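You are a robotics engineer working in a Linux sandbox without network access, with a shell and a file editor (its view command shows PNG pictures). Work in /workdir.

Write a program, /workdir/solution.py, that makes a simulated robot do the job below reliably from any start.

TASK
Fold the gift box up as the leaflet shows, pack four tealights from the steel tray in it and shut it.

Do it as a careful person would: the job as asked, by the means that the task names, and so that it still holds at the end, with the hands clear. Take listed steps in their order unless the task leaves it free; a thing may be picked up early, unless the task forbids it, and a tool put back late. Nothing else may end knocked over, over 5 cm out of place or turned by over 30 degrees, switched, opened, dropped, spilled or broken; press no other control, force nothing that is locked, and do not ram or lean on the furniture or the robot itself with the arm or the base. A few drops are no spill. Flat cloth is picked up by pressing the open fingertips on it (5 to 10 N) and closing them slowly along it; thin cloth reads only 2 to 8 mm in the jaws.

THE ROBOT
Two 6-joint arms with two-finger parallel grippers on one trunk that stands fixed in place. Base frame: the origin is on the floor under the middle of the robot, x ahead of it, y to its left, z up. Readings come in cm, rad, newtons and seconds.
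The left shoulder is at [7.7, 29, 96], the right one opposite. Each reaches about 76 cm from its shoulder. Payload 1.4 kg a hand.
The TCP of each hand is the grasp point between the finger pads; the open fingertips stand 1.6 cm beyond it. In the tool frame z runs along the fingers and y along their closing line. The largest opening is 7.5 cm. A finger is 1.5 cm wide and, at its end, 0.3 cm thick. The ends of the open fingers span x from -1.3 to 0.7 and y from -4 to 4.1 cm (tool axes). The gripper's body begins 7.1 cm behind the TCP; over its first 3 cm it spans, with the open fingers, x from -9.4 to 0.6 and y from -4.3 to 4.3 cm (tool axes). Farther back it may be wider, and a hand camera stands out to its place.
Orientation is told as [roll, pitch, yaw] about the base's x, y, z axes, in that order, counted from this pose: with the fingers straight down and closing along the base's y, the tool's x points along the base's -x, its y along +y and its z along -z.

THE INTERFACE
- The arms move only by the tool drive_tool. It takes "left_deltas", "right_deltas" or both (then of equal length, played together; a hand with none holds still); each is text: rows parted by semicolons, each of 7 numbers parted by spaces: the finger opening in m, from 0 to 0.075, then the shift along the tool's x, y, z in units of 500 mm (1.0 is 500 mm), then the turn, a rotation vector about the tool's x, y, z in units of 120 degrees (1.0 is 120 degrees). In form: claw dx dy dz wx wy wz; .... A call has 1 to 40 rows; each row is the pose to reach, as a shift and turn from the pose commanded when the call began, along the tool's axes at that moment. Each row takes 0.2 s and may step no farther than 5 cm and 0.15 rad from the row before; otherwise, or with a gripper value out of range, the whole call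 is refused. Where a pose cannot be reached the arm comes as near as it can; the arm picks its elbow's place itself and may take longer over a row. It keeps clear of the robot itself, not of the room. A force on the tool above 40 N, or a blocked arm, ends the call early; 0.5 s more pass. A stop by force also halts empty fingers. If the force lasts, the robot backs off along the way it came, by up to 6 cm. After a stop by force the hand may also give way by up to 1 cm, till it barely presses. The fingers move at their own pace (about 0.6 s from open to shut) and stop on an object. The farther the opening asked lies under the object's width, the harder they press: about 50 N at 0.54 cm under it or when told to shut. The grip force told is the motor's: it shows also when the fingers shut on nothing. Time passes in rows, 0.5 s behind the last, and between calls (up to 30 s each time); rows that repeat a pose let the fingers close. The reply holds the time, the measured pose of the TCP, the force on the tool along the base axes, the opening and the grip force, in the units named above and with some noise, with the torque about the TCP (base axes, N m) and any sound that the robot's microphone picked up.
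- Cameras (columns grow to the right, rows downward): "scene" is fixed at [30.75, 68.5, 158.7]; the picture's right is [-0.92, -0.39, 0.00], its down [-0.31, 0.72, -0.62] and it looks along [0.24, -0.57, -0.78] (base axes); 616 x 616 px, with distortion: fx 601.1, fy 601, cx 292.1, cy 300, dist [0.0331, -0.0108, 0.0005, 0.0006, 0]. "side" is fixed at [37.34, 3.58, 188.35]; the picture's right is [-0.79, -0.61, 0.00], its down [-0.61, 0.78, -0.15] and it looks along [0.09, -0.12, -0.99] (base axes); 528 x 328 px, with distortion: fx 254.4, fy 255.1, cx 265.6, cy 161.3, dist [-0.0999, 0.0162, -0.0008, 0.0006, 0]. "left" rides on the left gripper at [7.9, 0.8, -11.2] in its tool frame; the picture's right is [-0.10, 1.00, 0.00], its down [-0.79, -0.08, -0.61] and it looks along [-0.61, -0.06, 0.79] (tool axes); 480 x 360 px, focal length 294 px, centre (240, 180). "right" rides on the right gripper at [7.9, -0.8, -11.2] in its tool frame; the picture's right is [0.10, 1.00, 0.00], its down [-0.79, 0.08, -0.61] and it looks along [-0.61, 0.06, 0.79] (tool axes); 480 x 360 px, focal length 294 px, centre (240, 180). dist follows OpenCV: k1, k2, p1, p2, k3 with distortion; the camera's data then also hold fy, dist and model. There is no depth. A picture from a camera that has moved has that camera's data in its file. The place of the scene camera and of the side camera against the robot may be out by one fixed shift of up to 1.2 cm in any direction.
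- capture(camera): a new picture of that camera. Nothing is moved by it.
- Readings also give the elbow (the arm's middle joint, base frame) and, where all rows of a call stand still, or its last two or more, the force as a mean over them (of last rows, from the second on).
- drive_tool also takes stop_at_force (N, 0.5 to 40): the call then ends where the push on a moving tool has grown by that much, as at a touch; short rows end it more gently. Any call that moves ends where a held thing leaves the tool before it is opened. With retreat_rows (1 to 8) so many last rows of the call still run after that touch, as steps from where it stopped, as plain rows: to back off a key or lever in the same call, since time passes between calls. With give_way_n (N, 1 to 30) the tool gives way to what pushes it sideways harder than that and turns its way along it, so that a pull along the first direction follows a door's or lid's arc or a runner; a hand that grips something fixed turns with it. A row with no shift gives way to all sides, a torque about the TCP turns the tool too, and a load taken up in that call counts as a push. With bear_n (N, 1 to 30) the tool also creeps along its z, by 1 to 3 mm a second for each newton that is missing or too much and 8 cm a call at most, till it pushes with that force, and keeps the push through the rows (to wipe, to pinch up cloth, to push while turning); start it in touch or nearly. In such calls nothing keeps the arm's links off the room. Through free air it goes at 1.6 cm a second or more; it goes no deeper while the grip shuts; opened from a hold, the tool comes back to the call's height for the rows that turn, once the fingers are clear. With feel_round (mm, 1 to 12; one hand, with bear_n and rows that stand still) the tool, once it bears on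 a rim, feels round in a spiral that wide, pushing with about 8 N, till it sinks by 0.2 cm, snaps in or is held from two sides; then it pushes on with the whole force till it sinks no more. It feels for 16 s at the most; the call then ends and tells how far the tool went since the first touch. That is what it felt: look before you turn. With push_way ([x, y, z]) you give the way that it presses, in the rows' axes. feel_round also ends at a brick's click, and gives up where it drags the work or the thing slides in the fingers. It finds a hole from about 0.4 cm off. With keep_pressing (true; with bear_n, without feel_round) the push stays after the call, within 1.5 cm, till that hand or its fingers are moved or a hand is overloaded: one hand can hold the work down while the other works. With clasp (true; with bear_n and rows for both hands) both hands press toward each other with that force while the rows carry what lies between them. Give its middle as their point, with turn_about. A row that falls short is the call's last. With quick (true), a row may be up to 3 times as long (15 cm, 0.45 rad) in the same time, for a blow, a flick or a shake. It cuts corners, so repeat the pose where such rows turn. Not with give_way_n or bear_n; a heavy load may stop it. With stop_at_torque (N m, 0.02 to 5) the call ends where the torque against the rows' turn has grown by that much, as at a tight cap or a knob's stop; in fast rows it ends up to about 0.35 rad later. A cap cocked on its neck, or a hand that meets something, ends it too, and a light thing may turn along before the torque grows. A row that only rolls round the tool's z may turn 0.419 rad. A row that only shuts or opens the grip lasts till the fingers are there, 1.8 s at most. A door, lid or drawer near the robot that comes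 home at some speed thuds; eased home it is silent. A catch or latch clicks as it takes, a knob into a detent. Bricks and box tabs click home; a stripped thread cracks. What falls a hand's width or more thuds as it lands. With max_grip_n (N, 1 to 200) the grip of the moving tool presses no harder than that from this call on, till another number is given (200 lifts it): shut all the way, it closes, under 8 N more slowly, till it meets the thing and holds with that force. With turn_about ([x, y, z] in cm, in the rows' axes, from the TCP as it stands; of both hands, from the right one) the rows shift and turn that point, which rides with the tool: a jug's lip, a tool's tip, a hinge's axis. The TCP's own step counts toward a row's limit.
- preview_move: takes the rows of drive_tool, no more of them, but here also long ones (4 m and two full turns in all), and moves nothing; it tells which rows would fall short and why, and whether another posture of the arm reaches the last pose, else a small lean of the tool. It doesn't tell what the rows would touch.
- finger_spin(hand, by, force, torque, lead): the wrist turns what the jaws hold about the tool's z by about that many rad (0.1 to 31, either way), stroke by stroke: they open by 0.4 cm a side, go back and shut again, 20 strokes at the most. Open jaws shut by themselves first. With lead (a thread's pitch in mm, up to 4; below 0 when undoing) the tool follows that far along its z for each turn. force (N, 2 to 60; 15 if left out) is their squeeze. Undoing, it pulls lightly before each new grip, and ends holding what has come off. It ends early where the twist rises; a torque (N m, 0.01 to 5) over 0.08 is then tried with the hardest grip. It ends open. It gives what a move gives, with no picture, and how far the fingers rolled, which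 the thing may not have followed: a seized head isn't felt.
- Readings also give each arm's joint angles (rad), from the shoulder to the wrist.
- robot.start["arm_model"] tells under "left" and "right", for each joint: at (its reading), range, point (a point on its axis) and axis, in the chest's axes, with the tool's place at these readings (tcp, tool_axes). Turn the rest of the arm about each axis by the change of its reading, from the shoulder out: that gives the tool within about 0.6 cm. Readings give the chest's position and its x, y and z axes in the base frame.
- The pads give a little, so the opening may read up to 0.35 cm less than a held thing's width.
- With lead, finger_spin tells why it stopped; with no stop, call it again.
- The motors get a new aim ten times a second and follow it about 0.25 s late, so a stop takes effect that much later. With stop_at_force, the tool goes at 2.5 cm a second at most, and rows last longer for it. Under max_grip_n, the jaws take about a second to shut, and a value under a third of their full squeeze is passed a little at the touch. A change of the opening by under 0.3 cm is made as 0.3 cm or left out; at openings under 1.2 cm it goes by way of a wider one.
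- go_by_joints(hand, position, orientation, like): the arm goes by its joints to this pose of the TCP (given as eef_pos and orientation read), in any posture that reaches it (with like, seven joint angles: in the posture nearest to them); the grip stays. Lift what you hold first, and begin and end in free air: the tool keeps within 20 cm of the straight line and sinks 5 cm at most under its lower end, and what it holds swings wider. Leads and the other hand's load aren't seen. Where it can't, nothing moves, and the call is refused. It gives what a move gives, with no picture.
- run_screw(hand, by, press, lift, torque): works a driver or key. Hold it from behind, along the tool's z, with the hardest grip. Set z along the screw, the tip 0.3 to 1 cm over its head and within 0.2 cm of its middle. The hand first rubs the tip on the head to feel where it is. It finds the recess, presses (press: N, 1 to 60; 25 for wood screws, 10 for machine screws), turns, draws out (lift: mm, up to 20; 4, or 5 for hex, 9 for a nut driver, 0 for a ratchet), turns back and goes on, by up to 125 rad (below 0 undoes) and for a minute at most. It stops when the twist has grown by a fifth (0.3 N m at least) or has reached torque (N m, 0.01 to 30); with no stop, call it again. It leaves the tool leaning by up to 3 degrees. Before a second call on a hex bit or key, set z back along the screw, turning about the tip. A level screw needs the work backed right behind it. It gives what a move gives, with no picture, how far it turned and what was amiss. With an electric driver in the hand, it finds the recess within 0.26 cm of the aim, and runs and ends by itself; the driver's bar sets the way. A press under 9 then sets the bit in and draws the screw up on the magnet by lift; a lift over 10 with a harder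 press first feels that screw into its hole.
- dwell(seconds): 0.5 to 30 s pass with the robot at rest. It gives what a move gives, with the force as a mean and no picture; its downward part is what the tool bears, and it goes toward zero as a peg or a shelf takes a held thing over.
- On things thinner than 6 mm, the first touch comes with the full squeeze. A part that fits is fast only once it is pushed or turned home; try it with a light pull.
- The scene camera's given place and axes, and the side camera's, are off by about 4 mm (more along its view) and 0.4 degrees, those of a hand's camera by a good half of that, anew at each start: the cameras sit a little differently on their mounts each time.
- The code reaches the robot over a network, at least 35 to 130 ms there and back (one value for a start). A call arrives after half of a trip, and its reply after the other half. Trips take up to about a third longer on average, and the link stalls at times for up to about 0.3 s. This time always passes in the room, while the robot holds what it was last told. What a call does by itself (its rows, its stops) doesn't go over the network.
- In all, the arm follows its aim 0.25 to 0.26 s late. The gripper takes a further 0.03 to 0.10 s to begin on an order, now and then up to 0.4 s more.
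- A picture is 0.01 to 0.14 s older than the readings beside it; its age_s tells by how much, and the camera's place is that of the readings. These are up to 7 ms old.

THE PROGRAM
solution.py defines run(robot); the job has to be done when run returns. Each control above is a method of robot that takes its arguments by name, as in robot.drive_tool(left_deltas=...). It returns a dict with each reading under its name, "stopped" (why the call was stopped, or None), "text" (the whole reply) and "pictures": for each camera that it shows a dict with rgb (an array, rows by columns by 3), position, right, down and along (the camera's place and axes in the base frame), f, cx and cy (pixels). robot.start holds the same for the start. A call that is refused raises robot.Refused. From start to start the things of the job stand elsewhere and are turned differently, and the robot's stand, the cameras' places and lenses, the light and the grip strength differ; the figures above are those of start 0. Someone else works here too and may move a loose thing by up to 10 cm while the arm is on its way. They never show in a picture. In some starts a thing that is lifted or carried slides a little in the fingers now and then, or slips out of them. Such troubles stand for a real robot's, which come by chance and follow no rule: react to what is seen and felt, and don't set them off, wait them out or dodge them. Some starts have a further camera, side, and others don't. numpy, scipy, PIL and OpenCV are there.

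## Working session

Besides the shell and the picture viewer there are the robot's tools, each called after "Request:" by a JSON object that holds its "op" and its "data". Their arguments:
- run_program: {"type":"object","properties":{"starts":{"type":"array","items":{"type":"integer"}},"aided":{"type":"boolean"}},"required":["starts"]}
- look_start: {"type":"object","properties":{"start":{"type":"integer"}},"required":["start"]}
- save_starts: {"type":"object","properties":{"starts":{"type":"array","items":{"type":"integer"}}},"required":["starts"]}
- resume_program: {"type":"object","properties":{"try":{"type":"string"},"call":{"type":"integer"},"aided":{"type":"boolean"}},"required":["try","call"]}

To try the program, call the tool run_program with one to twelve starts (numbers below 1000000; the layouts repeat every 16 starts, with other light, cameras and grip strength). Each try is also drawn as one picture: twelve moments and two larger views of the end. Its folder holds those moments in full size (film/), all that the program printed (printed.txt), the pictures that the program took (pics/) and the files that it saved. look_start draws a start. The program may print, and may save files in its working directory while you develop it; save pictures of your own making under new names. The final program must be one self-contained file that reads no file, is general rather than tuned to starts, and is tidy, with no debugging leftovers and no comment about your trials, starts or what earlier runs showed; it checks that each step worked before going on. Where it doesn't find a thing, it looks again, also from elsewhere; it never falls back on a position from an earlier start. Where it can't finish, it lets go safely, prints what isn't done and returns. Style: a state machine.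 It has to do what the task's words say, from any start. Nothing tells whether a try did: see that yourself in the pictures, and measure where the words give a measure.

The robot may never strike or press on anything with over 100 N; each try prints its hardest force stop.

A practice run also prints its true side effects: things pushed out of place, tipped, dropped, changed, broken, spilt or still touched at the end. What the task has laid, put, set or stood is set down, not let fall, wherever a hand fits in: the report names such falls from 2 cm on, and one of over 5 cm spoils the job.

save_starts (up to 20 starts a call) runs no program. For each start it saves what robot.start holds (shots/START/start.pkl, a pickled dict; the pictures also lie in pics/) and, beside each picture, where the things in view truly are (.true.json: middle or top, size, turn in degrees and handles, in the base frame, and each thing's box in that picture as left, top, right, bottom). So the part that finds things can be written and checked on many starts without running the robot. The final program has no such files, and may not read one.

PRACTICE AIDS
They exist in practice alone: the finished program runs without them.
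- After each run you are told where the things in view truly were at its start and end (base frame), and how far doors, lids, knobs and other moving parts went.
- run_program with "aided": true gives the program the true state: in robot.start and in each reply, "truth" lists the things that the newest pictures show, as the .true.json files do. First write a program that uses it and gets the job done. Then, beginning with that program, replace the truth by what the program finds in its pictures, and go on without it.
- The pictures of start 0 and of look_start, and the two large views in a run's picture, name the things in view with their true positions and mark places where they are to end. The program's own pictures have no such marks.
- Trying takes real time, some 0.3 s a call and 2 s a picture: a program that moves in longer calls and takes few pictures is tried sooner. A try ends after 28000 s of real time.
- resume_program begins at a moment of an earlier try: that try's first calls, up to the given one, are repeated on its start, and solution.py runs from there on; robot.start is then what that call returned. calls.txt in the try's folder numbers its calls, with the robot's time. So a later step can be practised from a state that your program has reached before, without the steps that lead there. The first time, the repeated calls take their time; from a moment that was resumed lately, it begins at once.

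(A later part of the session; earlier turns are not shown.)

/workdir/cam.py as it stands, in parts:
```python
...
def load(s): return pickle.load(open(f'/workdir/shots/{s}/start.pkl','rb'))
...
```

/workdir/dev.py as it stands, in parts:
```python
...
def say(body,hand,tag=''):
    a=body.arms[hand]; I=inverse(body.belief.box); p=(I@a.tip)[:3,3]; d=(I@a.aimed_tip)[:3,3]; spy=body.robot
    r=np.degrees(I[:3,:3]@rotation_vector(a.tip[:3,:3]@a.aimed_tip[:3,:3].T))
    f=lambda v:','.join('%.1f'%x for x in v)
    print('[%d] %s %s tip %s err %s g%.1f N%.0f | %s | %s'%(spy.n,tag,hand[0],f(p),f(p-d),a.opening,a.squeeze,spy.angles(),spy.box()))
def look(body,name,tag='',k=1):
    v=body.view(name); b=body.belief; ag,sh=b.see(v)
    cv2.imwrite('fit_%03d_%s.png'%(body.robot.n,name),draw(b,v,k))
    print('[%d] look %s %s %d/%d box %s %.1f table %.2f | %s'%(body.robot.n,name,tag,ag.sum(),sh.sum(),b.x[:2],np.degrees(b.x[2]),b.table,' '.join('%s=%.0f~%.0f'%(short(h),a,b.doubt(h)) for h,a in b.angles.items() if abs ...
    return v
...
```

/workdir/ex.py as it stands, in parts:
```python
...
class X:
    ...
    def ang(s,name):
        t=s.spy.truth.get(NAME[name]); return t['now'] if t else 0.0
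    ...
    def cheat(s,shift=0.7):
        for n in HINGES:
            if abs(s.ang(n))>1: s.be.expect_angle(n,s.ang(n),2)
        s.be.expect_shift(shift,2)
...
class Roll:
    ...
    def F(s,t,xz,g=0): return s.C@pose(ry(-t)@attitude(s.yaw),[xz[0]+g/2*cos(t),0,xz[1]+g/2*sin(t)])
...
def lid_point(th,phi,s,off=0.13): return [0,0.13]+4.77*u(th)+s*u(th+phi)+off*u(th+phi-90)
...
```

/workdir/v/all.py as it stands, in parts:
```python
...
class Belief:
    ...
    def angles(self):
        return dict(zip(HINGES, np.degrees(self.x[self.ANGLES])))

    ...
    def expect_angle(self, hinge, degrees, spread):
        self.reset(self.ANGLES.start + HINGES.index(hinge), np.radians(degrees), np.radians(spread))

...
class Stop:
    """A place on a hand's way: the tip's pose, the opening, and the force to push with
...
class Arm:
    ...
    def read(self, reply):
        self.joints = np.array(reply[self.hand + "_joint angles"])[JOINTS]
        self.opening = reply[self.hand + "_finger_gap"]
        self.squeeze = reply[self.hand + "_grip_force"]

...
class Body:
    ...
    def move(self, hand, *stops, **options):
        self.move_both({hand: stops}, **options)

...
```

```bash
cd /workdir; cat ex.py
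```

```text
from dev import *
L,R=HANDS
class X:
    def __init__(s,b): s.b=b; s.be=b.belief; s.spy=b.robot
    def ang(s,name):
        t=s.spy.truth.get(NAME[name]); return t['now'] if t else 0.0
    def tot(s,name): return s.ang('rim')+s.ang('inner') if name in('rim','inner') else s.ang(name)
    def cheat(s,shift=0.7):
        for n in HINGES:
            if abs(s.ang(n))>1: s.be.expect_angle(n,s.ang(n),2)
        s.be.expect_shift(shift,2)
    def goto(s,H,name,along):
        b=s.b; a=b.arms[H]; C=crease_frame(s.be,name,along); yaw=best_yaw(a,C)
        b.swing(H,C@pose(attitude(yaw,0),[-1,0,14])); s.cheat(); look(b,H); return yaw
    def pinch(s,H,name,along,r,yaw,d=None,tmax=30,end=None,N=16,P=30,hold=0,top=None,step=1):
        b=s.b; a=b.arms[H]; be=s.be; spy=s.spy
        C=crease_frame(be,name,along)
        b.move(H,Stop(C@pose(attitude(yaw,0),[-1,0,8]),7.5)); s.cheat(); look(b,H)
        C=crease_frame(be,name,along); a0=max(0,s.tot(name))
        dmax=7.0-r*cos(a0)-(0.3 if a0>5 else 0); d=dmax if d is None else min(d,dmax)
        side=np.sign((attitude(yaw)[:,1])[0]); t0=0
        def S(t,g,P,share=1.0,gap=None,v=1.0):
            return Stop(C@pose(ry(t+t0)@attitude(yaw,0),[d-g/2*cos(t),0,0.26+g/2*sin(t)]),gap,[0,0,-P],v,side*g/2*share)
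        def state():
            m=inverse(C)@a.tip; y=m[:3,1]*side
            return -np.degrees(np.arcsin(y[2])),m[:3,3]+y*a.opening/2
        def txt():
            t,p=state(); return '%.0f(g%.1f t%.0f x%.1f)'%(s.tot(name),a.opening,t,p[0])
        b.move(H,Stop(C@pose(attitude(yaw,0),[d-3.75,0,1]),7.5)); b.settle(H)
        b.move(H,S(-2,7.5,0,v=0.7),S(-2,7.5,20,0)); print('%s yaw %d a0 %.0f d %.2f: down %s'%(name,yaw,a0,d,txt()),end=' ')
        t0=state()[0]+2; g0=d+r*cos(a0); sh=0.4 if a0<5 else 0.9
        rows=a.commands(a.steps([S(-2,7.5,26,sh)]))
        rows+=[(q[0],max(0,g0-2.0)) for q in a.commands(a.steps([S(-2,g0,26,sh)]*5))]
        b.play({H:rows},max_grip_n=N); a.gap=g0-2; print('catch',txt(),end=' ')
        if a0<5: d=a.opening-r
        ov=r*sin(a0)
        def geom(A):
            x,z=d+r*cos(A),r*sin(A); c=np.hypot(x,z)
            return np.degrees(np.arctan2(z,x)-np.arcsin(ov/c))-2*max(0,1-(A-a0)/30),np.sqrt(c*c-ov*ov)
        path=[]
        for A in np.arange(a0,top or 120,5):
            t,g=geom(A)
            if t>tmax: break
            path.append((t,g))
            if A-t>65: break
        if end is not None:
            t,g=path[-1]; gend=max(0.25,d*cos(t)+r*cos(end-t)+0.26)
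            for gg in np.linspace(g,gend,7)[1:]: path.append((t,gg))
        for i in range(0,len(path),step):
            try: b.move(H,*[S(t,g,P,gap=max(0,g-2,path[-1][1]-0.3 if end else 0),v=0.6) for t,g in path[i:i+step]]); print(txt(),end=' ')
            except Stopped: t,g=state()[0],a.opening; hold=0; break
            t,g=path[min(i+step,len(path))-1]
        for h in range(hold if a.opening<g+0.6 else 0): b.wait(15); print('hold',txt(),end=' ')
        a.gap=a.opening; b.move(H,S(t,6.5,P*0.6,gap=6.5,v=0.5),S(t,6.5,0))
        m=S(t,6.5,0); m.tip=m.tip@pose(place=(0,0,-5)); b.move(H,m,Stop(C@pose(attitude(yaw,0),[-1,0,9]),7.5))
        b.view(H); print('\n   -> rest',spy.angles(),spy.box())
    def park(s,H):
        a=s.b.arms[H]; m=a.aimed_tip.copy(); m[2,3]=max(m[2,3],s.be.table+13); s.b.move(H,Stop(m,speed=4))
        k=1 if H==L else -1
        s.b.swing(H,pose(attitude(0),[30,42*k,94]))
    def hold(s,H,xy,att,P=15,see=True):
        b=s.b
        b.swing(H,s.be.box@pose(att,[*xy,13]))
        if see: look(b,H)
        B=s.be.box
        b.move(H,Stop(b.arms[H].aimed_tip,0),max_grip_n=200)
        b.move(H,Stop(B@pose(att,[*xy,2]),0,speed=4),Stop(B@pose(att,[*xy,0.2]),speed=1),Stop(B@pose(att,[*xy,0.2]),0,[0,0,-P]))
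        say(b,H,'holding')
    def unhold(s,H):
        a=s.b.arms[H]; m=a.aimed_tip.copy(); s.b.move(H,Stop(m)); s.park(H)

def leaning(yaw,toward,lean): return rz(toward)@ry(lean)@rz(-toward)@attitude(yaw)
def spheres_of(arm,tip,near=None):
    q=arm.solve(tip,near)+arm.belief.offsets(arm.hand); d,an=apart(tip,arm.chain.tip(q))
    return arm_spheres(arm.chain,q)+(d+10*an,)
def gap_between(A,B): return (np.linalg.norm(A[0][:,None]-B[0],axis=2)-A[1][:,None]-B[1]).min()
def card_points(be,angles=None):
    P=panel_poses(be.box,angles or be.angles); p=np.vstack([apply(P[n],PANELS[n].samples) for n in NAMES]); return p[p[:,2]>be.table+1]
def choose_hold(b,H,places,others,cards):
    be=b.belief; a=b.arms[H]; o=b.arms[L if H==R else R]; O=[spheres_of(o,t) for t in others]; print('other shortfall',np.round([x[2] for x in O],1))
    O=(np.vstack([x[0] for x in O]),np.concatenate([x[1] for x in O])); best=[]
    for xy in places:
        p=apply(be.box,[*xy,0.2]); off=p-a.chain.points[0]; bearing=np.degrees(np.arctan2(off[1],off[0]))
        for roll in (-90,-45,0,45,90):
            for tw,lean in [(0,0)]+[(t,l) for t in (-60,-30,0,30,60) for l in (20,35)]:
                T=pose(leaning(bearing+roll,bearing+180+tw,lean),p); S=spheres_of(a,T)
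                g1=gap_between(S,O); g2=min(gap_between((S[0][1:],S[1][1:]),(cards,np.zeros(len(cards)))),(S[0][3:,2]-S[1][3:]).min()-be.table)
                best.append((min(g1,4)+2*min(g2,1.5)-5*S[2]-0.02*lean-0.005*abs(roll),xy,roll,tw,lean,round(float(g1),1),round(float(g2),1),round(float(S[2]),1),T))
    best=max(best,key=lambda t:t[0]); print('hold',best[1:-1]); return best[-1]
def hold_at(x,H,T,P=22):
    b=x.b; B0=x.be.box; up=lambda h: pose(place=(0,0,h))@x.be.box@inverse(B0)@T
    b.swing(H,up(11)); b.move(H,Stop(b.arms[H].aimed_tip,0),max_grip_n=200); look(b,H)
    b.move(H,Stop(up(2),speed=4),Stop(up(0),speed=1),Stop(up(0),0,[0,0,-P])); say(b,H,'holding')
def flatten(s,H,name,along,r,yaw,target,d=5.2,t1=28,N=25,P=26,hold=0):
    b=s.b; a=b.arms[H]; be=s.be; spy=s.spy
    C=crease_frame(be,name,along)
    b.move(H,Stop(C@pose(attitude(yaw,0),[0.5,0,9]),7.5)); s.cheat(); look(b,H)
    C=crease_frame(be,name,along); a0=max(0,s.tot(name)); d=min(d,6.7-r*cos(a0)); side=np.sign((attitude(yaw)[:,1])[0]); t0=0
    def S(t,g,P,share=1.0,gap=None,v=1.0):
        return Stop(C@pose(ry(t+t0)@attitude(yaw,0),[d-g/2*cos(t),0,0.26+g/2*sin(t)]),gap,[0,0,-P],v,side*g/2*share)
    def state():
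        m=inverse(C)@a.tip; y=m[:3,1]*side
        return -np.degrees(np.arcsin(y[2])),m[:3,3]+y*a.opening/2
    def txt():
        t,p=state(); return '%.0f(g%.1f t%.0f x%.1f)'%(s.tot(name),a.opening,t,p[0])
    b.move(H,Stop(C@pose(attitude(yaw,0),[d-3.75,0,1]),7.5)); b.settle(H)
    b.move(H,S(-2,7.5,0,v=0.7),S(-2,7.5,20,0),max_grip_n=N); print('%s yaw %d a0 %.0f d %.2f: down %s'%(name,yaw,a0,d,txt()),end=' ')
    t0=state()[0]+2
    def gap(A,t):
        if A-t<90: return d*cos(t)+r*cos(A-t)-0.25
        return (d*sin(A)+0.13*(1+cos(A))-0.3*cos(A-t))/sin(A-t)-0.4
    b.move(H,S(0,7.5,P),S(5,gap(a0,5),P,gap=gap(a0,5)))
    for A in np.linspace(a0,target,5)[1:]:
        t=min(t1,5+(A-a0)*0.5); g=gap(A,t); b.move(H,S(t,g,P,gap=g,v=0.6)); print('%.0f:'%A,txt(),end=' ')
    for h in range(hold): b.wait(15); print('hold',txt(),end=' ')
    b.move(H,S(t,7.5,P*0.6,gap=7.5,v=0.5),S(10,7.5,P*0.3),S(10,7.5,0))
    m=S(10,7.5,0); m.tip=m.tip@pose(place=(0,0,-5)); b.move(H,m,Stop(C@pose(attitude(yaw,0),[0.5,0,9]),7.5))
    b.view(H); print('\n   -> rest',spy.angles(),spy.box())
def carry(s,H,name,goal,along=0):
    b=s.b; be=s.be; a=b.arms[H]; C=crease_frame(be,name,along); yaw=best_yaw(a,C,tilts=(0,))
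    G=pose(attitude(yaw),[0,0,1.8]); up=pose(place=(0,0,7))
    b.swing(H,C@pose(place=(0,0,11))@G); b.move(H,Stop(C@up@G,4)); s.cheat(0.3); look(b,H); C=crease_frame(be,name,along)
    b.move(H,Stop(C@pose(place=(0,0,4))@G),Stop(C@G,speed=1.5)); b.settle(H); b.move(H,Stop(C@G,0),Stop(C@G,0),max_grip_n=25); say(b,H,'gripped')
    held=inverse(a.tip)@be.box; T=pose(rz(goal[2]),[goal[0],goal[1],be.table]); way=T@inverse(be.box)@C@G; lift=pose(place=(0,0,0.3))
    b.move(H,Stop(lift@C@G),Stop(lift@way,speed=1.5),Stop(way)); b.settle(H); now=a.tip@held; say(b,H,'carried')
    b.move(H,Stop(way,4),Stop(way,4),Stop(up@way)); be.expect_shift(0.5,2,now); s.cheat(0); look(b,H); print(s.spy.box())
def ear_way(b,H,name,box=None):
    be=b.belief; a=b.arms[H]; k=1 if name[-1]=='+' else -1; f=-1 if 'front' in name else 1; ang=dict(be.angles); box=be.box if box is None else box
    rad=4.2 if f<0 else 3.8
    def at(A,off=0,z=1.2):
        ang[name]=A; P=panel_poses(box,ang)[name]; p=apply(P,[k*(8.15+1.0),f*(8.32+rad),-off]); n=-P[:3,2]; p[2]=be.table+z
        out=np.degrees(np.arctan2(n[1],n[0])); o=p-a.chain.points[0]; bearing=np.degrees(np.arctan2(o[1],o[0]))
        mid=np.degrees(np.arctan2(*(f*box[1::-1,1]))); rel=wrap(mid-bearing)+(wrap(out-mid) if A>90 else 0); fin=np.clip(rel,-108,108)
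        att=leaning(bearing+fin,out,np.interp(A,[110,135],[0,22])*sin(min(90,abs(rel-fin)*1.5))); g=np.interp(A,[100,120],[4,0])
        sd=np.sign(k*box[:3,0]@attitude(mid)[:,1])
        return Stop(pose(att,p)@pose(place=(-0.7,-sd*g/2,0)),g,speed=1.5)
    return at
def trace(b,H,stops,limit=4,gain=0.5,tag=''):
    a=b.arms[H]
    for st in stops:
        b.move(H,*(st if isinstance(st,list) else [st])); a.insist(limit,gain)
        if tag: say(b,H,tag+' %s'%np.round(a.extra[:3],1))
def ear(s,H,name,end=155,air=False):
    b=s.b; be=s.be; a=b.arms[H]; at=ear_way(b,H,name); a0=be.angles[name]; up=lambda m,h: Stop(pose(place=(0,0,h))@m.tip,m.gap,speed=1.5)
    b.swing(H,up(at(a0,1.5),10).tip); b.move(H,Stop(a.aimed_tip,at(a0).gap),max_grip_n=200); s.cheat(0.3); look(b,H); at=ear_way(b,H,name); a0=be.angles[name]
    if air:
        b.move(H,up(at(a0,1.5),6)); b.settle(H)
        for As in ((0,15,30,40),(55,70,85,100),(115,130,145,155)): b.move(H,*[up(at(A),6) for A in As]); say(b,H,'air')
    b.move(H,up(at(a0,1.5),5),at(a0,1.5)); b.settle(H)
    trace(b,H,[[at(A-10),at(A)] for A in (15,40,65,90,112,134,end)]+[at(end)],tag='e')
    m=at(115); a.extra[:]=0
    b.move(H,at(end-20),m,up(m,8)); s.cheat(0.3); b.view(H); say(b,H,'rest')
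def u(A): return np.array([-cos(A),sin(A)])
def chain_point(th,phi,s,off=0.13):
    return [0,0.13]+4.77*u(th)+0.68*u(th+0.55*phi)+s*u(th+phi)+off*u(th+phi-90)
def nudge(s,H,name,along=-2,to=0.5):
    b=s.b; be=s.be; a=b.arms[H]; C=crease_frame(be,name,along); yaw=best_yaw(a,C,tilts=(0,)); r=4.75*cos(min(90,s.ang(name)))
    P=lambda x,z,v=2.5: Stop(C@pose(attitude(yaw),[x+2,0,z]),4,speed=v)
    b.swing(H,P(-r-1.5,11).tip); b.move(H,P(-r-1.5,7),P(-r-1.5,3.2),P(-r-0.5,3.2)); trace(b,H,[P(-0.2,3.2,1),P(to,3.2,1)],tag='n'); b.wait(5); a.extra[:]=0
    b.move(H,P(-1.7,3.2,1),P(-1.7,9)); b.view(H); say(b,H,'nudged')
class Roll:
    def __init__(s,b,H):
        s.C=crease_frame(b.belief,'front',0); s.yaw=best_yaw(b.arms[H],s.C); s.side=np.sign(attitude(s.yaw)[0,1])
    def F(s,t,xz,g=0): return s.C@pose(ry(-t)@attitude(s.yaw),[xz[0]+g/2*cos(t),0,xz[1]+g/2*sin(t)])
    def outer(s,t,xz,g,f=(0,0),v=1.5): return Stop(s.F(t,xz,g),g,s.C[:3,:3]@[f[0],0,f[1]],v,-s.side*g/2)
    def inner(s,t,xz,g,f=(0,0),v=1.5): return Stop(s.F(t,xz,-g),g,s.C[:3,:3]@[f[0],0,f[1]],v,s.side*g/2)
def rake(x,H,r):
    b=x.b; a=b.arms[H]; th0=x.ang('front'); ph0=x.tot('inner')
    def edge(th,phi): return chain_point(th,phi,4.68)-1.1*u(125)-[0.3,0]
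    e=edge(th0,ph0)
    b.move(H,r.inner(-15,e+[-1.5,4],4.5,v=2.5),r.inner(-15,e+[-1.2,0],4.5),max_grip_n=200); b.settle(H)
    for th,phi in ((th0+3,ph0+10),(58,38),(66,57)):
        trace(b,H,[r.inner(-15,edge(th,phi),4.5,1.3*u(th+phi+110))],tag='%d %d'%(th,phi))
    for th,phi,t in ((73,73,-8),(79,88,5),(83,102,18),(85,120,15),(87,138,10),(88,156,5),(89,170,2)):
        p=chain_point(th,phi,3.5,0.2); n=u(th-90); g=(0.13-(p-[0,0.13])@n)/(-(np.array([cos(t),sin(t)])@n))
        g=max(g,4.5) if phi<95 else g
        trace(b,H,[r.inner(t,p,g,2.2*u(min(th+phi+90,260)),1)],limit=6,tag='%d %d g%.1f'%(th,phi,g))
    b.move(H,r.inner(0,(0.4,1.6),0,(2,0)),r.inner(0,(0.4,1.6),0,(2,0))); say(b,H,'squeezed')
    trace(b,H,[r.inner(0,(0.6,1.6),0,(2,0))]*2,limit=6,tag='push'); a.extra[:]=0
    b.move(H,r.inner(0,(1.9,1.8),3),r.inner(0,(1.9,9),3)); x.cheat(0.3); look(b,H); say(b,H,'rest')
def tuck(x,H,r,S=3.6):
    b=x.b; a=b.arms[H]; th0=x.ang('front'); ph0=x.tot('inner')
    def st(th,phi,t,f=0,extra=0,lift=0):
        p=chain_point(th,phi,S,0.2+lift); n=u(th-90); g=(0.13-(p-[0,0.13])@n)/(-(np.array([cos(t),sin(t)])@n))
        return r.inner(t,p,min(7.5,g+extra),f*u(min(th+phi+100,265)),1)
    b.move(H,r.inner(30,(-1,12),7.5),st(th0,ph0,50,0,1.5,1.5),max_grip_n=200); b.settle(H); say(b,H,'over')
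    for th,phi,t in ((76,ph0+8,48),(79,80,40),(82,97,30),(84,113,20),(85,130,12)):
        trace(b,H,[st(th,phi,t,2.0)],limit=6,tag='%d %d'%(th,phi))
    trace(b,H,[r.outer(5,(-0.3,z),3.3,(0,-2),1) for z in (1.8,0.9,0.3,0.2)],limit=7,tag='deep')
    a.extra[:]=0
    for g in (2.4,1.8,1.2,0): b.move(H,r.outer(0,(-0.1,0.35),g,(1,-1),1),r.outer(0,(-0.1,0.35),g,(1,-1),1)); say(b,H,'close')
    trace(b,H,[r.outer(0,(0.4,0.35),0,(2,0))]*2,limit=6,tag='push'); a.extra[:]=0
    b.move(H,r.inner(0,(1.9,1.0),3),r.inner(0,(1.9,9),3)); x.cheat(0.3); look(b,H); say(b,H,'rest')
def grip_front(x,H,X=0):
    b=x.b; a=b.arms[H]; r=Roll(b,H); P=lambda z,g,f=0: Stop(pose(place=X*b.belief.box[:3,0])@r.F(0,(0.33,z)),g,[0,0,-f])
    b.move(H,P(8,4),P(1.5,4)); b.settle(H); b.move(H,P(1.5,0),P(1.5,0),P(1.5,0,5),max_grip_n=30); say(b,H,'gripped')
def ear_b(x,H,name,end=166,lead=2.85,z=3.0,rad=2.9):
    b=x.b; be=b.belief; a=b.arms[H]; k=1 if name[-1]=='+' else -1; f=-1 if 'front' in name else 1
    att=attitude(-90*f if lead>1 else 90*f)
    def at(e,off=0,up=0,out=0.7):
        c=np.array([k*8.15,f*8.32])+rad*np.array([-k*sin(e),f*cos(e)])+(0.13+off)*np.array([k*cos(e),f*sin(e)])
        pad=k*c[0]+(0.35 if e<90 else 0); g=max(0.0 if e<40 else 0.5,8.28+out-pad)
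        return Stop(be.box@pose(att,[k*(pad+g/2),c[1]+f*lead,z+up]),g,speed=1.5)
    e0=x.ang(name)
    b.swing(H,at(e0,1.3,8).tip); x.cheat(0.3); look(b,H)
    b.move(H,at(e0,1.3,4),at(e0,1.3),max_grip_n=200); b.settle(H); say(b,H,'by')
    trace(b,H,[[at(A-10),at(A)] for A in (25,50,75,100,122,142) if A>e0+10],tag='e'); a.extra[:]=0
    b.move(H,at(end,out=0),at(end,out=0)); say(b,H,'pinched')
    m=at(120); b.move(H,at(140),m,at(120,up=6)); b.view(H); say(b,H,'rest')
def easy_yaw(a,places,yaws):
    def cost(y):
        c=0
        for p in places:
            T=pose(attitude(y),p); d,an=a.shortfall(T); c+=d+10*an+0.1*abs(a.solve(T)[5])
        return c
    return min(yaws,key=cost)
def ear_c(x,H,name,end=160,z=3.2,rad=3.0):
    b=x.b; be=b.belief; a=b.arms[H]; k=1 if name[-1]=='+' else -1; f=-1 if 'front' in name else 1
    byaw=np.degrees(be.x[2]); yaw=easy_yaw(a,[apply(be.box,[k*10,f*11.3,z])],[byaw+s+d for s in(90,-90) for d in (-20,-10,0,10,20)])
    att=attitude(yaw); corners=np.array([(0.7,0.5,0),(0.7,-0.5,0),(-1.1,0.35,0),(-1.1,-0.35,0)])@att.T
    def at(e,off=0,up=0):
        n=be.box[:3,:3]@[k*cos(e),f*sin(e),0]; d=be.box[:3,:3]@[-k*sin(e),f*cos(e),0]
        w=np.exp(-(corners@n)/0.15); c=w@corners/w.sum()
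        p=apply(be.box,[k*8.15,f*8.32,z+up])+rad*d+(0.13+off-(corners@n).min())*n-(c@d)*d
        return Stop(pose(att,p),0,speed=1.5)
    e0=x.ang(name); print(name,'yaw',yaw,'short',a.shortfall(at(0,1.2).tip))
    b.swing(H,at(e0,1.2,8).tip); x.cheat(0.3); look(b,H)
    b.move(H,at(e0,1.2,4),at(e0,1.2),max_grip_n=200); b.settle(H); say(b,H,'by')
    trace(b,H,[[at(A-12),at(A)] for A in (25,50,75,100,122,142,end) if A>e0+10]+[at(end)],tag='e'); a.extra[:]=0
    b.move(H,at(135),at(110),at(85,0.5),at(85,0.5,up=7)); b.view(H); say(b,H,'rest')
def drag_tray(x,goal):
    b=x.b; a=b.arms[R]; t=x.spy.truth['steel tray']; c=np.array([*t['centre'][:2],74.4]); att=attitude(0); g=np.array([*goal,74.4])
    b.swing(R,pose(att,c+[0,0,12])); b.move(R,Stop(a.aimed_tip,0),max_grip_n=200); b.move(R,Stop(pose(att,c+[0,0,3]),0)); b.settle(R)
    b.move(R,Stop(pose(att,c),0,speed=1),Stop(pose(att,c),0,[0,0,-7])); d=(g-c)/np.linalg.norm(g-c)
    b.move(R,Stop(pose(att,g),0,[0,0,-7]+3*d,1.5)); print('tip',a.tip[:3,3],x.spy.truth['steel tray']['centre'],x.spy.truth['steel tray']['yaw'])
    m=a.tip; b.move(R,Stop(m),Stop(pose(place=(0,0,12))@m)); b.view(R); print(x.spy.truth['steel tray']['centre'],x.spy.truth['steel tray']['yaw'],[l['centre'] for l in x.spy.lights])
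def ear_p(x,H,name,end=162,z=3.2,rad=3.0,g=4):
    b=x.b; be=b.belief; a=b.arms[H]; k=1 if name[-1]=='+' else -1; f=-1 if 'front' in name else 1
    byaw=np.degrees(be.x[2]); yaw=easy_yaw(a,[apply(be.box,[k*7.5,f*11.3,z])],[byaw+90*f+d for d in (-30,-20,-10,0,10,20,30)])
    att=attitude(yaw); sd=np.sign(k*be.box[:3,0]@att[:,1]); corners=np.array([(0.7,sd*g/2,0),(0.7,sd*(g/2+0.5),0),(-1.1,sd*g/2,0),(-1.1,sd*(g/2+0.35),0)])@att.T
    def at(e,off=0,up=0):
        n=be.box[:3,:3]@[k*cos(e),f*sin(e),0]; d=be.box[:3,:3]@[-k*sin(e),f*cos(e),0]
        w=np.exp(-(corners@n)/0.15); c=w@corners/w.sum()
        p=apply(be.box,[k*8.15,f*8.32,z+up])+rad*d+(0.13+off-(corners@n).min())*n-(c@d)*d
        return Stop(pose(att,p),g,speed=1.5)
    e0=x.ang(name); print(name,'yaw',yaw,'short',np.round(a.shortfall(at(0,1.2).tip),2))
    b.swing(H,at(e0,1.2,8).tip); b.move(H,Stop(a.aimed_tip,4.5),max_grip_n=200); x.cheat(0.3); look(b,H)
    b.move(H,at(e0,1.2,4),at(e0,1.2)); b.settle(H)
    trace(b,H,[[at(A-12),at(A)] for A in (30,65,100,130,end) if A>e0+10]+[at(end)],tag='e'); b.wait(4); a.extra[:]=0
    b.move(H,at(135),at(110),at(85,0.5),at(85,0.5,up=7)); b.view(H); say(b,H,'rest')
def move_box(x,H,goal):
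    b=x.b; be=b.belief; a=b.arms[H]; held=inverse(a.tip)@be.box; T=pose(rz(goal[2]),[goal[0],goal[1],be.table]); way=T@inverse(be.box)@a.aimed_tip
    b.move(H,Stop(a.aimed_tip),Stop(way,speed=1.5)); b.settle(H); b.move(H,Stop(way,None,[0,0,-5])); be.expect_shift(0.5,2,a.tip@held); say(b,H,'moved')
def raise_panel(x,H,name,along,r,target,want):
    yaw=x.goto(H,name,along)
    for k in range(6):
        a0=x.ang(name)
        if a0>=want: break
        if a0<8: x.pinch(H,name,along,r,yaw,top=40,step=9)
        elif a0<22: x.pinch(H,name,along,r,yaw,tmax=35,step=4)
        elif a0<55: x.pinch(H,name,along,r,yaw,d=3.4,tmax=36,end=135,N=14,step=5)
        else: flatten(x,H,name,along,r,yaw,target,d=4.6)
        if a0>=55: break
def lid_point(th,phi,s,off=0.13): return [0,0.13]+4.77*u(th)+s*u(th+phi)+off*u(th+phi-90)
class Lid(Roll):
    def __init__(s,b,H):
        s.C=crease_frame(b.belief,'back',0); s.yaw=best_yaw(b.arms[H],s.C,x=-8,tilts=(0,-30)); s.side=np.sign(attitude(s.yaw)[0,1])
def lift_lid(x,H):
    b=x.b; a=b.arms[H]; r=Lid(b,H); print('yaw',r.yaw)
    def at(A,g,back=0):
        p=lid_point(A*0.68,A*0.32,16.3,0)+(1.7+back)*u(A+92); return Stop(r.F(-A,p),g,speed=2)
    b.swing(H,at(0,4,8).tip); x.cheat(0.3); look(b,H); r=Lid(b,H)
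    b.move(H,at(0,4,4),at(0,4)); b.settle(H); b.grip(H,0,18); say(b,H,'gripped')
    b.move(H,*[at(A,0) for A in (10,20,30,40,48)]); say(b,H,'lifted')
    b.move(H,*[at(A,0) for A in (40,30,20)]); b.grip(H,5); b.move(H,at(20,5,5)); say(b,H,'let go')
    b.move(H,Stop(r.F(20,(-24,14)),7.5)); x.cheat(0.3); look(b,H)
def shut_lid(x,H,O):
    b=x.b; a=b.arms[H]; r=Lid(b,H); th,ph=x.ang('back'),x.ang('lid'); e=lid_point(th,ph,16.3); print('lid end',e); assert e[1]>1
    b.move(H,r.outer(50,(e[0]-3.5,9),7.5,v=3),r.outer(50,(e[0]-2.5,max(0.5,e[1]-2.5)),7.5),r.outer(50,(e[0]+2,max(0.5,e[1]-2.5)),7.5)); say(b,H,'under')
    for way in (((22,12,50,14.3),(34,20,50,14.3)),((44,28,50,14.3),(52,38,48,14.3),(58,47,45,14.3))):
        b.move(H,*[r.outer(t,lid_point(th,ph,s),7.5,0.5*u(th+ph+90),2) for th,ph,t,s in way]); say(b,H,'up')
    f=Roll(b,O); o=b.arms[O]
    b.move(O,Stop(f.F(0,(0.33,1.5)),3),Stop(f.F(0,(0.33,6.5))),Stop(f.F(30,(-3,6.5)),0),Stop(f.F(35,(-1.5,1.8))),Stop(f.F(35,(-0.5,1.8))),max_grip_n=200); say(b,O,'stop')
    save(None,b,'upright')
    for th,ph,t,s in ((63,57,40,14),(67,68,35,13.6),(70,78,30,13.2),(72,86,25,12.8),(74,93,22,12.5),(80,94,20,12.5)):
        trace(b,H,[r.outer(t,lid_point(th,ph,s),7.5,1.0*u(th+ph+90),1.5)],tag='%d %d'%(th,ph))
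    a.extra[:]=0
    b.move(H,r.outer(20,lid_point(88,92,12.5),7.5,(1,-4),1)); say(b,H,'down')
    b.move(H,r.outer(20,lid_point(92,88,12.5),7.5,(3,-10),1)); say(b,H,'press'); b.wait(3)
    save(None,b,'pressed')
    b.move(H,r.outer(20,lid_point(90,90,12.5),7.5),r.outer(20,lid_point(90,90,12.5)+[0,9],7.5)); b.view(H); b.wait(3); say(b,H,'rest'); print(b.heard)
```

```bash
cd /workdir; cut -c1-330 runs/046_start4/log.txt | sed 's/| front=.*//'; ls runs/046_start4 runs/046_start4/film; cat runs/046_start4/calls.txt | tail -20 | cut -c1-200
```

```text
yaw -90
[597] look right  67/98 box [40.46  2.95] -178.8 table 73.97 
[601] gripped r tip -0.4,29.6,1.9 err -0.4,-0.1,0.1 g0.2 N20 | be-=88? w-=86 flap=90 be+=90 w+=79 | 39.7 2.4 180
[602] lifted r tip 0.2,23.0,15.3 err 0.2,0.7,-0.5 g0.3 N21 | be-=88? w-=86 lid=15 flap=89 be+=90 w+=79 | 39.5 2.6 178 tilt 1
[605] let go r tip -0.2,26.1,12.7 err -0.2,0.1,-0.4 g5.0 N0 | be-=88? w-=86 lid=-2 flap=93 be+=90 w+=79 | 39.6 2.4 179
[607] look right  103/131 box [40.37  3.33] -178.2 table 73.97 
CHECKPOINT lifted call 607
lid end [-21.05  -0.8 ]
runs/046_start4:
calls.txt
film
film.png
fit_597_right.png
fit_607_right.png
lifted.pkl
log.txt
pics
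printed.txt
solution.py

runs/046_start4/film:
00_1022s.png
01_1022s.png
02_1022s.png
03_1022s.png
04_1022s.png
05_1022s.png
06_1040s.png
07_1040s.png
08_1040s.png
09_1040s.png
10_1040s.png
11_1040s.png
588 1012.3 s drive_tool
589 1013.7 s drive_tool
590 1015.2 s drive_tool
591 1016.1 s drive_tool
592 1017.1 s drive_tool
593 1020.4 s drive_tool
594 1022.4 s drive_tool
595 1022.5 s capture
596 1023.4 s go_by_joints
597 1023.5 s capture
598 1025.7 s drive_tool
599 1026.5 s drive_tool
600 1027.3 s drive_tool
601 1030.7 s drive_tool
602 1033.4 s drive_tool
603 1035.2 s drive_tool
604 1036.4 s drive_tool
605 1037.7 s drive_tool
606 1039.5 s drive_tool
607 1039.6 s capture
```

```bash
cd /workdir; ls runs/046_start4/pics | tail; python3 mont.py v/m.png 2 1 runs/046_start4/fit_597_right.png runs/046_start4/fit_607_right.png runs/046_start4/film/11_1040s.png runs/046_start4/film/00_1022s.png; cat mont.py
```

```text
661_right.json
661_right.png
663_right.json
663_right.png
673_right.json
673_right.png
import sys, cv2, numpy as np
# mont.py out cols scale files...
out,cols,k=sys.argv[1],int(sys.argv[2]),float(sys.argv[3]); ims=[]
for f in sys.argv[4:]:
    im=cv2.resize(cv2.imread(f),None,fx=k,fy=k,interpolation=cv2.INTER_CUBIC if k>1 else cv2.INTER_AREA)
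    cv2.putText(im,f.split('/')[-1][:-4],(4,14),0,0.5,(0,255,255),1); ims.append(im)
H=max(i.shape[0] for i in ims); W=max(i.shape[1] for i in ims); rows=-(-len(ims)//cols)
o=np.zeros((rows*H,cols*W,3),np.uint8)
for n,i in enumerate(ims): o[n//cols*H:n//cols*H+i.shape[0],n%cols*W:n%cols*W+i.shape[1]]=i
cv2.imwrite(out,o)
```

View /workdir/v/m.png

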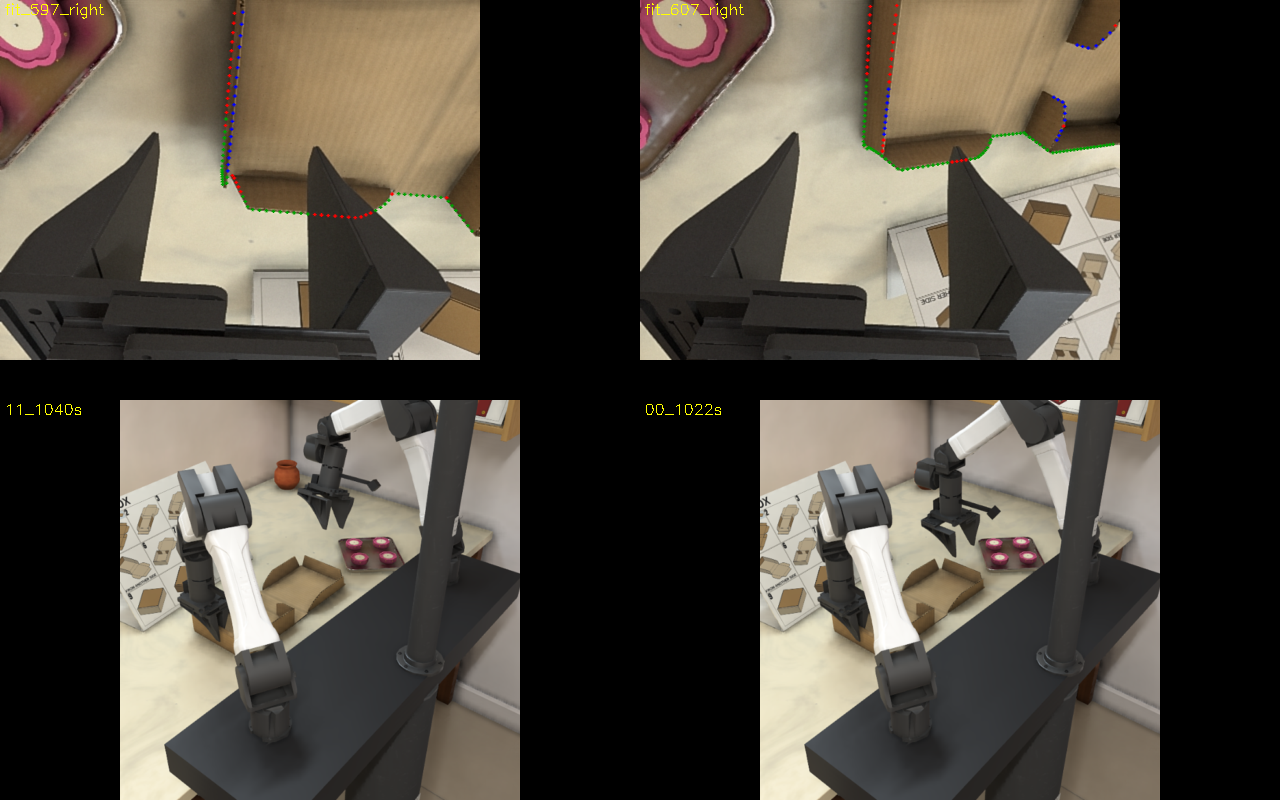

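```bash
cd /workdir; python3 - <<'E'
s=open('ex.py').read()
s=s.replace("p=lid_point(A*0.68,A*0.32,16.3,0)","p=lid_point(A*0.93,A*0.07,16.3,0)")
s=s.replace("for A in (10,20,30,40,48)]); say(b,H,'lifted')","for A in (10,20,30,40,52)]); say(b,H,'lifted')")
s=s.replace("b.move(H,Stop(r.F(20,(-24,14)),7.5)); x.cheat(0.3); look(b,H)","b.move(H,Stop(r.F(10,(-19,15)),7.5)); x.cheat(0.3); x.be.expect_angle('back',10,6); x.be.expect_angle('lid',0,4); look(b,H)")
s=s.replace("th,ph=x.ang('back'),x.ang('lid'); e=lid_point(th,ph,16.3); print('lid end',e); assert e[1]>1","th,ph=x.be.angles['back'],x.be.angles['lid']; e=lid_point(th,ph,16.3); print('lid end',e,th,ph,x.spy.truth['gift box lid flap']); assert e[1]>0.9")
open('ex.py','w').write(s)
E
```

```text
(no output)
```

Request:
{"op": "resume_program", "data": {"try": "044_start4", "call": 595, "aided": true}}

```text
start 4: the program ran to its end; ended at 1070 s after 30 calls; force stops 0; side effects: gift tray was pushed out of place; picture: runs/047_start4/film.png
truly, at the start (base frame, cm): gift box middle [36.0, 14.0, 74.1], turned -172.0 degrees; tealight middle [29.7, -34.6, 75.4], turned 81.0 degrees; gift box inside top [36.0, 13.8, 74.3], turned -172.0 degrees; tealight middle [41.8, -36.0, 75.4], turned 61.0 degrees; tealight middle [35.9, -29.2, 75.4], turned 101.0 degrees; tealight middle [35.6, -41.4, 75.4], turned 41.0 degrees; steel tray middle [35.7, -35.3, 74.6], turned -139.0 degrees; gift box right lid wing middle [29.5, -9.1, 74.1], turned to 0.0 degrees (shut 90.0, open 0.0); gift box right back ear middle [27.1, 1.6, 74.1], turned to 0.0 degrees (shut 90.0, open 0.0); gift box lid middle [39.0, -7.5, 74.1], turned to 0.0 degrees (shut 90.0, open 0.0); gift box back wall middle [37.5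, 3.0, 74.1], turned to -0.0 degrees (shut 90.0, open 0.0); gift box right side middle [25.5, 12.5, 74.1], turned to 0.0 degrees (shut 90.0, open 0.0); gift box lid flap middle [40.4, -17.5, 74.1], turned to 0.0 degrees (shut 90.0, open 0.0); gift box left lid wing middle [48.5, -6.5, 74.1], turned to 0.0 degrees (shut 90.0, open 0.0); gift box left back ear middle [47.9, 4.5, 74.1], turned to 0.0 degrees (shut 90.0, open 0.0); gift box right front ear middle [24.0, 23.6, 74.1], turned to -0.0 degrees (shut 90.0, open 0.0)
truly, at the end (base frame, cm): gift box middle [40.2, 21.4, 74.1], turned 178.0 degrees; tealight middle [30.2, -46.0, 75.4], turned 85.0 degrees; gift box inside top [40.2, 21.2, 74.3], turned 178.0 degrees; tealight middle [42.3, -46.6, 75.4], turned 65.0 degrees; tealight middle [35.9, -40.2, 75.4], turned 105.0 degrees; tealight middle [36.5, -52.4, 75.4], turned 45.0 degrees; gift box back wall middle [39.9, 10.5, 75.2], turned to 25.2 degrees (shut 90.0, open 0.0); gift box right back ear middle [34.4, 13.2, 76.6], turned to 89.8 degrees (shut 90.0, open 0.0); gift box left back ear middle [45.4, 12.8, 76.6], turned to 87.9 degrees (shut 90.0, open 0.0); gift box right lid wing middle [31.6, 1.6, 81.4], turned to 78.7 degrees (shut 90.0, open 0.0); gift box lid middle [39.6, 0.9, 79.6], turned to -0.9 degrees (shut 90.0, open 0.0); gift box right side middle [32.0, 21.6, 76.6], turned to 88.8 degrees (shut 90.0, open 0.0); gift box left side middle [48.4, 21.2, 76.6], turned to 88.8 degrees (shut 90.0, open 0.0); gift box left lid wing middle [47.5, 1.2, 81.4], turned to 85.6 degrees (shut 90.0, open 0.0); gift box lid flap middle [39.4, -5.6, 84.7], turned to 92.7 degrees (shut 90.0, open 0.0); gift box inner wall middle [40.4, 29.4, 76.7],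 turned to 98.5 degrees (shut 90.0, open 0.0)
truly, parts that move: gift box right lid wing turns from 90 (shut) to 0 (open) degrees: 0 at the start, 0 to 78.8 on the way, 78.7 at the end; gift box right back ear turns from 90 (shut) to 0 (open) degrees: 0 at the start, 0 to 90.2 on the way, 89.8 at the end; gift box lid turns from 90 (shut) to 0 (open) degrees: 0 at the start, -1.5 to 14.8 on the way, -0.9 at the end; gift box back wall turns from 90 (shut) to 0 (open) degrees: -0 at the start, -0 to 84.9 on the way, 25.2 at the end; gift box right side turns from 90 (shut) to 0 (open) degrees: 0 at the start, 0 to 88.8 on the way, 88.8 at the end; gift box lid flap turns from 90 (shut) to 0 (open) degrees: 0 at the start, 0 to 93.3 on the way, 92.7 at the end; gift box left lid wing turns from 90 (shut) to 0 (open) degrees: 0 at the start, 0 to 86.1 on the way, 85.6 at the end; gift box left back ear turns from 90 (shut) to 0 (open) degrees: 0 at the start, 0 to 88.1 on the way, 87.9 at the end
```

```bash
cd /workdir; D=$(ls -d runs/*|tail -1); echo $D; cut -c1-330 $D/log.txt | sed 's/| front=.*//'
```

```text
runs/047_start4
yaw -90
[597] look right  67/98 box [40.46  2.95] -178.8 table 73.97 
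[602] gripped r tip -0.3,29.6,2.0 err -0.3,-0.1,0.2 g0.2 N20 | be-=88? w-=86 flap=90 be+=90 w+=79 | 39.7 2.4 180
[603] lifted r tip 0.0,21.5,16.8 err 0.0,0.9,-0.6 g0.3 N21 | be-=88? w-=86 lid=15 flap=85 be+=90 w+=79 | 39.5 2.7 178
[606] let go r tip -0.2,26.1,13.2 err -0.2,0.1,-0.3 g5.0 N0 | be-=88? w-=86 flap=93 be+=90 w+=79 | 39.5 2.5 179
[608] look right  107/125 box [40.49  3.24] -178.9 table 73.97 
CHECKPOINT lifted call 608
lid end [-20.97   2.2 ] 6.1793381973552055 -0.24238868541560948 {'name': 'gift box lid flap', 'centre': [39.2, -26.8, 78.3], 'handles': [[39.2, -26.6, 79.6]], 'moves': 'turns', 'axis': [-1.0, 0.01, 0.0], 'pivot': [39.2, -27.1, 76.4], 'now': 92.7, 'shut_open': [90.0, 0.0], 'n': 608}
[609] under r tip 0.4,25.2,3.1 err 0.4,0.0,-0.3 g7.5 N0 | back=7 be-=88? w-=86 flap=93 be+=90? w+=79 | 39.6 2.5 179
[610] up r tip 0.1,18.9,16.8 err 0.1,0.2,-0.4 g7.5 N0 | back=7? be-=88? w-=86 lid=11 flap=93 be+=90 w+=79 | 39.6 2.5 179 tilt 1
[611] up r tip -0.0,4.9,20.7 err -0.0,-0.1,-0.0 g7.5 N0 | back=85 be-=88? w-=86 lid=11 flap=93 be+=90? w+=79 | 39.5 2.6 179
[612] stop l tip -0.2,-9.1,2.5 err -0.2,0.0,0.7 g0.0 N46 | back=29 be-=88 w-=86 flap=93 be+=90 w+=79 | 40.2 21.4 179
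CHECKPOINT upright call 612
[613] 63 57 [ 0.2 -0.4  0.2] r tip 0.2,0.9,18.9 err 0.2,-0.2,-0.1 g7.5 N0 | back=29 be-=88 w-=86 flap=93 be+=90 w+=79 | 40.2 21.4 179
[614] 67 68 [ 0.4 -0.5  0.5] r tip 0.3,-2.1,16.2 err 0.3,-0.1,-0.2 g7.5 N0 | back=29 be-=88 w-=86 flap=93 be+=90 w+=79 | 40.2 21.4 179
[615] 70 78 [ 0.4 -0.5  0.5] r tip 0.1,-4.0,13.5 err 0.1,0.1,-0.1 g7.5 N0 | back=29 be-=88 w-=86 flap=93 be+=90 w+=79 | 40.2 21.4 179
[616] 72 86 [ 0.4 -0.4  0.7] r tip -0.0,-5.0,11.0 err -0.0,0.1,-0.1 g7.5 N0 | back=29 be-=88 w-=86 flap=93 be+=90 w+=79 | 40.2 21.4 179
[617] 74 93 [ 0.4 -0.1  0.6] r tip 0.0,-5.3,9.0 err 0.0,0.3,-0.1 g7.5 N0 | back=29 be-=88 w-=86 flap=93 be+=90 w+=79 | 40.2 21.4 179
[618] 80 94 [0.3 0.1 0.5] r tip -0.1,-6.2,7.5 err -0.1,0.3,-0.0 g7.5 N0 | back=29 be-=88 w-=86 flap=93 be+=90 w+=79 | 40.2 21.4 179
[619] down r tip 0.2,-7.1,5.3 err 0.2,0.1,-1.0 g7.5 N0 | back=25 be-=88 w-=86 flap=93 be+=90 w+=79 | 40.2 21.4 179 tilt 2
[620] press r tip 0.9,-7.1,3.8 err 0.9,0.5,-2.6 g7.5 N0 | back=24 be-=88 w-=86 flap=93 be+=90 w+=79 | 40.2 21.2 178 tilt 10
CHECKPOINT pressed call 621
[624] rest r tip 0.5,-7.0,13.0 err 0.5,0.4,-2.3 g7.5 N0 | back=25 be-=88 w-=86 flap=93 be+=90 w+=79 | 40.2 21.4 178
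```

```bash
cd /workdir; ls shots/4 shots/4/pics; cat shots/4/pics/000_scene.true.json | head -c 1500; echo; ls runs/044_start4/pics | head -50 | tr '\n' ' '; python3 - <<'E'
import cv2,json,numpy as np,glob
ims=[]
for s in range(16):
    f=f'shots/{s}/pics/000_scene.png'; t=json.load(open(f[:-4]+'.true.json')); im=cv2.imread(f)
    t=t if isinstance(t,list) else t.get('things',t)
    b=[x for x in t if x['name']=='steel tray']
    if not b: ims.append(np.zeros((300,300,3),np.uint8)); continue
    k=[k for k in b[0] if 'box' in k][0]; l,tp,r,bt=b[0][k]; c=(int((l+r)/2),int((tp+bt)/2))
    ims.append(cv2.resize(cv2.getRectSubPix(im,(120,120),c),(300,300),interpolation=cv2.INTER_CUBIC))
cv2.imwrite('v/m.png',np.vstack([np.hstack(ims[i*4:i*4+4]) for i in range(4)]))
E
```

```text
shots/4:
pics
start.pkl

shots/4/pics:
000_left.json
000_left.png
000_left.true.json
000_right.json
000_right.png
000_right.true.json
000_scene.json
000_scene.png
000_scene.true.json
000_side.json
000_side.png
000_side.true.json
{"time_s": 0.0, "things": [{"name": "gift box", "centre": [36.0, 14.0, 74.1], "size": [16.3, 17.3, 0.3], "yaw": -172.0, "tilt": 0, "foot_top_z": [74.0, 74.3], "box": [69, 348, 234, 453]}, {"name": "tealight", "centre": [29.7, -34.6, 75.4], "size": [4.9, 4.9, 2.0], "yaw": 81.0, "tilt": 0, "foot_top_z": [74.4, 76.4], "box": [366, 258, 394, 279]}, {"name": "gift box inside", "top": [36.0, 13.8, 74.3], "size": [13.6, 13.6], "yaw": -172.0}, {"name": "tealight", "centre": [41.8, -36.0, 75.4], "size": [4.9, 4.9, 2.0], "yaw": 61.0, "tilt": 0, "foot_top_z": [74.4, 76.4], "box": [316, 234, 344, 254]}, {"name": "tealight", "centre": [35.9, -29.2, 75.4], "size": [4.9, 4.9, 2.0], "yaw": 101.0, "tilt": 0, "foot_top_z": [74.4, 76.4], "box": [319, 258, 349, 279]}, {"name": "tealight", "centre":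 [35.6, -41.4, 75.4], "size": [4.9, 4.9, 2.0], "yaw": 41.0, "tilt": 0, "foot_top_z": [74.4, 76.4], "box": [361, 233, 388, 253]}, {"name": "steel tray", "centre": [35.7, -35.3, 74.6], "size": [17.0, 19.0, 1.2], "yaw": -139.0, "tilt": 0, "foot_top_z": [74.0, 75.2], "box": [306, 232, 406, 292]}, {"name": "gift box right lid wing", "centre": [29.5, -9.1, 74.1], "handles": [[28.4, -10.4, 74.1]], "moves": "turns", "axis": [-0.14, 0.99, 0.0], "pivot": [31.3, -8.5, 74.1], "now": 0.0, "shut_open": [90.0, 0.0], "box": [263, 315, 319, 364]}, {"name": "gift box right back ear", "centre": [27.1, 1.6, 74.1], "handles": [[27.8, -0.4, 74.1]], "moves": "turns", "axis": [-0.99, -0.14, 0.0], "pivot": [26.6, 4.2, 74.1], "
428_left.json 428_left.png 442_right.json 442_right.png 448_right.json 448_right.png 461_right.json 461_right.png 464_right.json 464_right.png 476_right.json 476_right.png 478_right.json 478_right.png 480_right.json 480_right.png 490_right.json 490_right.png 492_right.json 492_right.png 502_right.json 502_right.png 504_right.json 504_right.png 516_right.json 516_right.png 518_right.json 518_right.png 532_right.json 532_right.png 534_right.json 534_right.png 546_right.json 546_right.png 548_right.json 548_right.png 550_right.json 550_right.png 560_right.json 560_right.png 562_right.json 562_right.png 572_right.json 572_right.png 574_right.json 574_right.png 586_right.json 586_right.png 588_right.json 588_right.png 
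```

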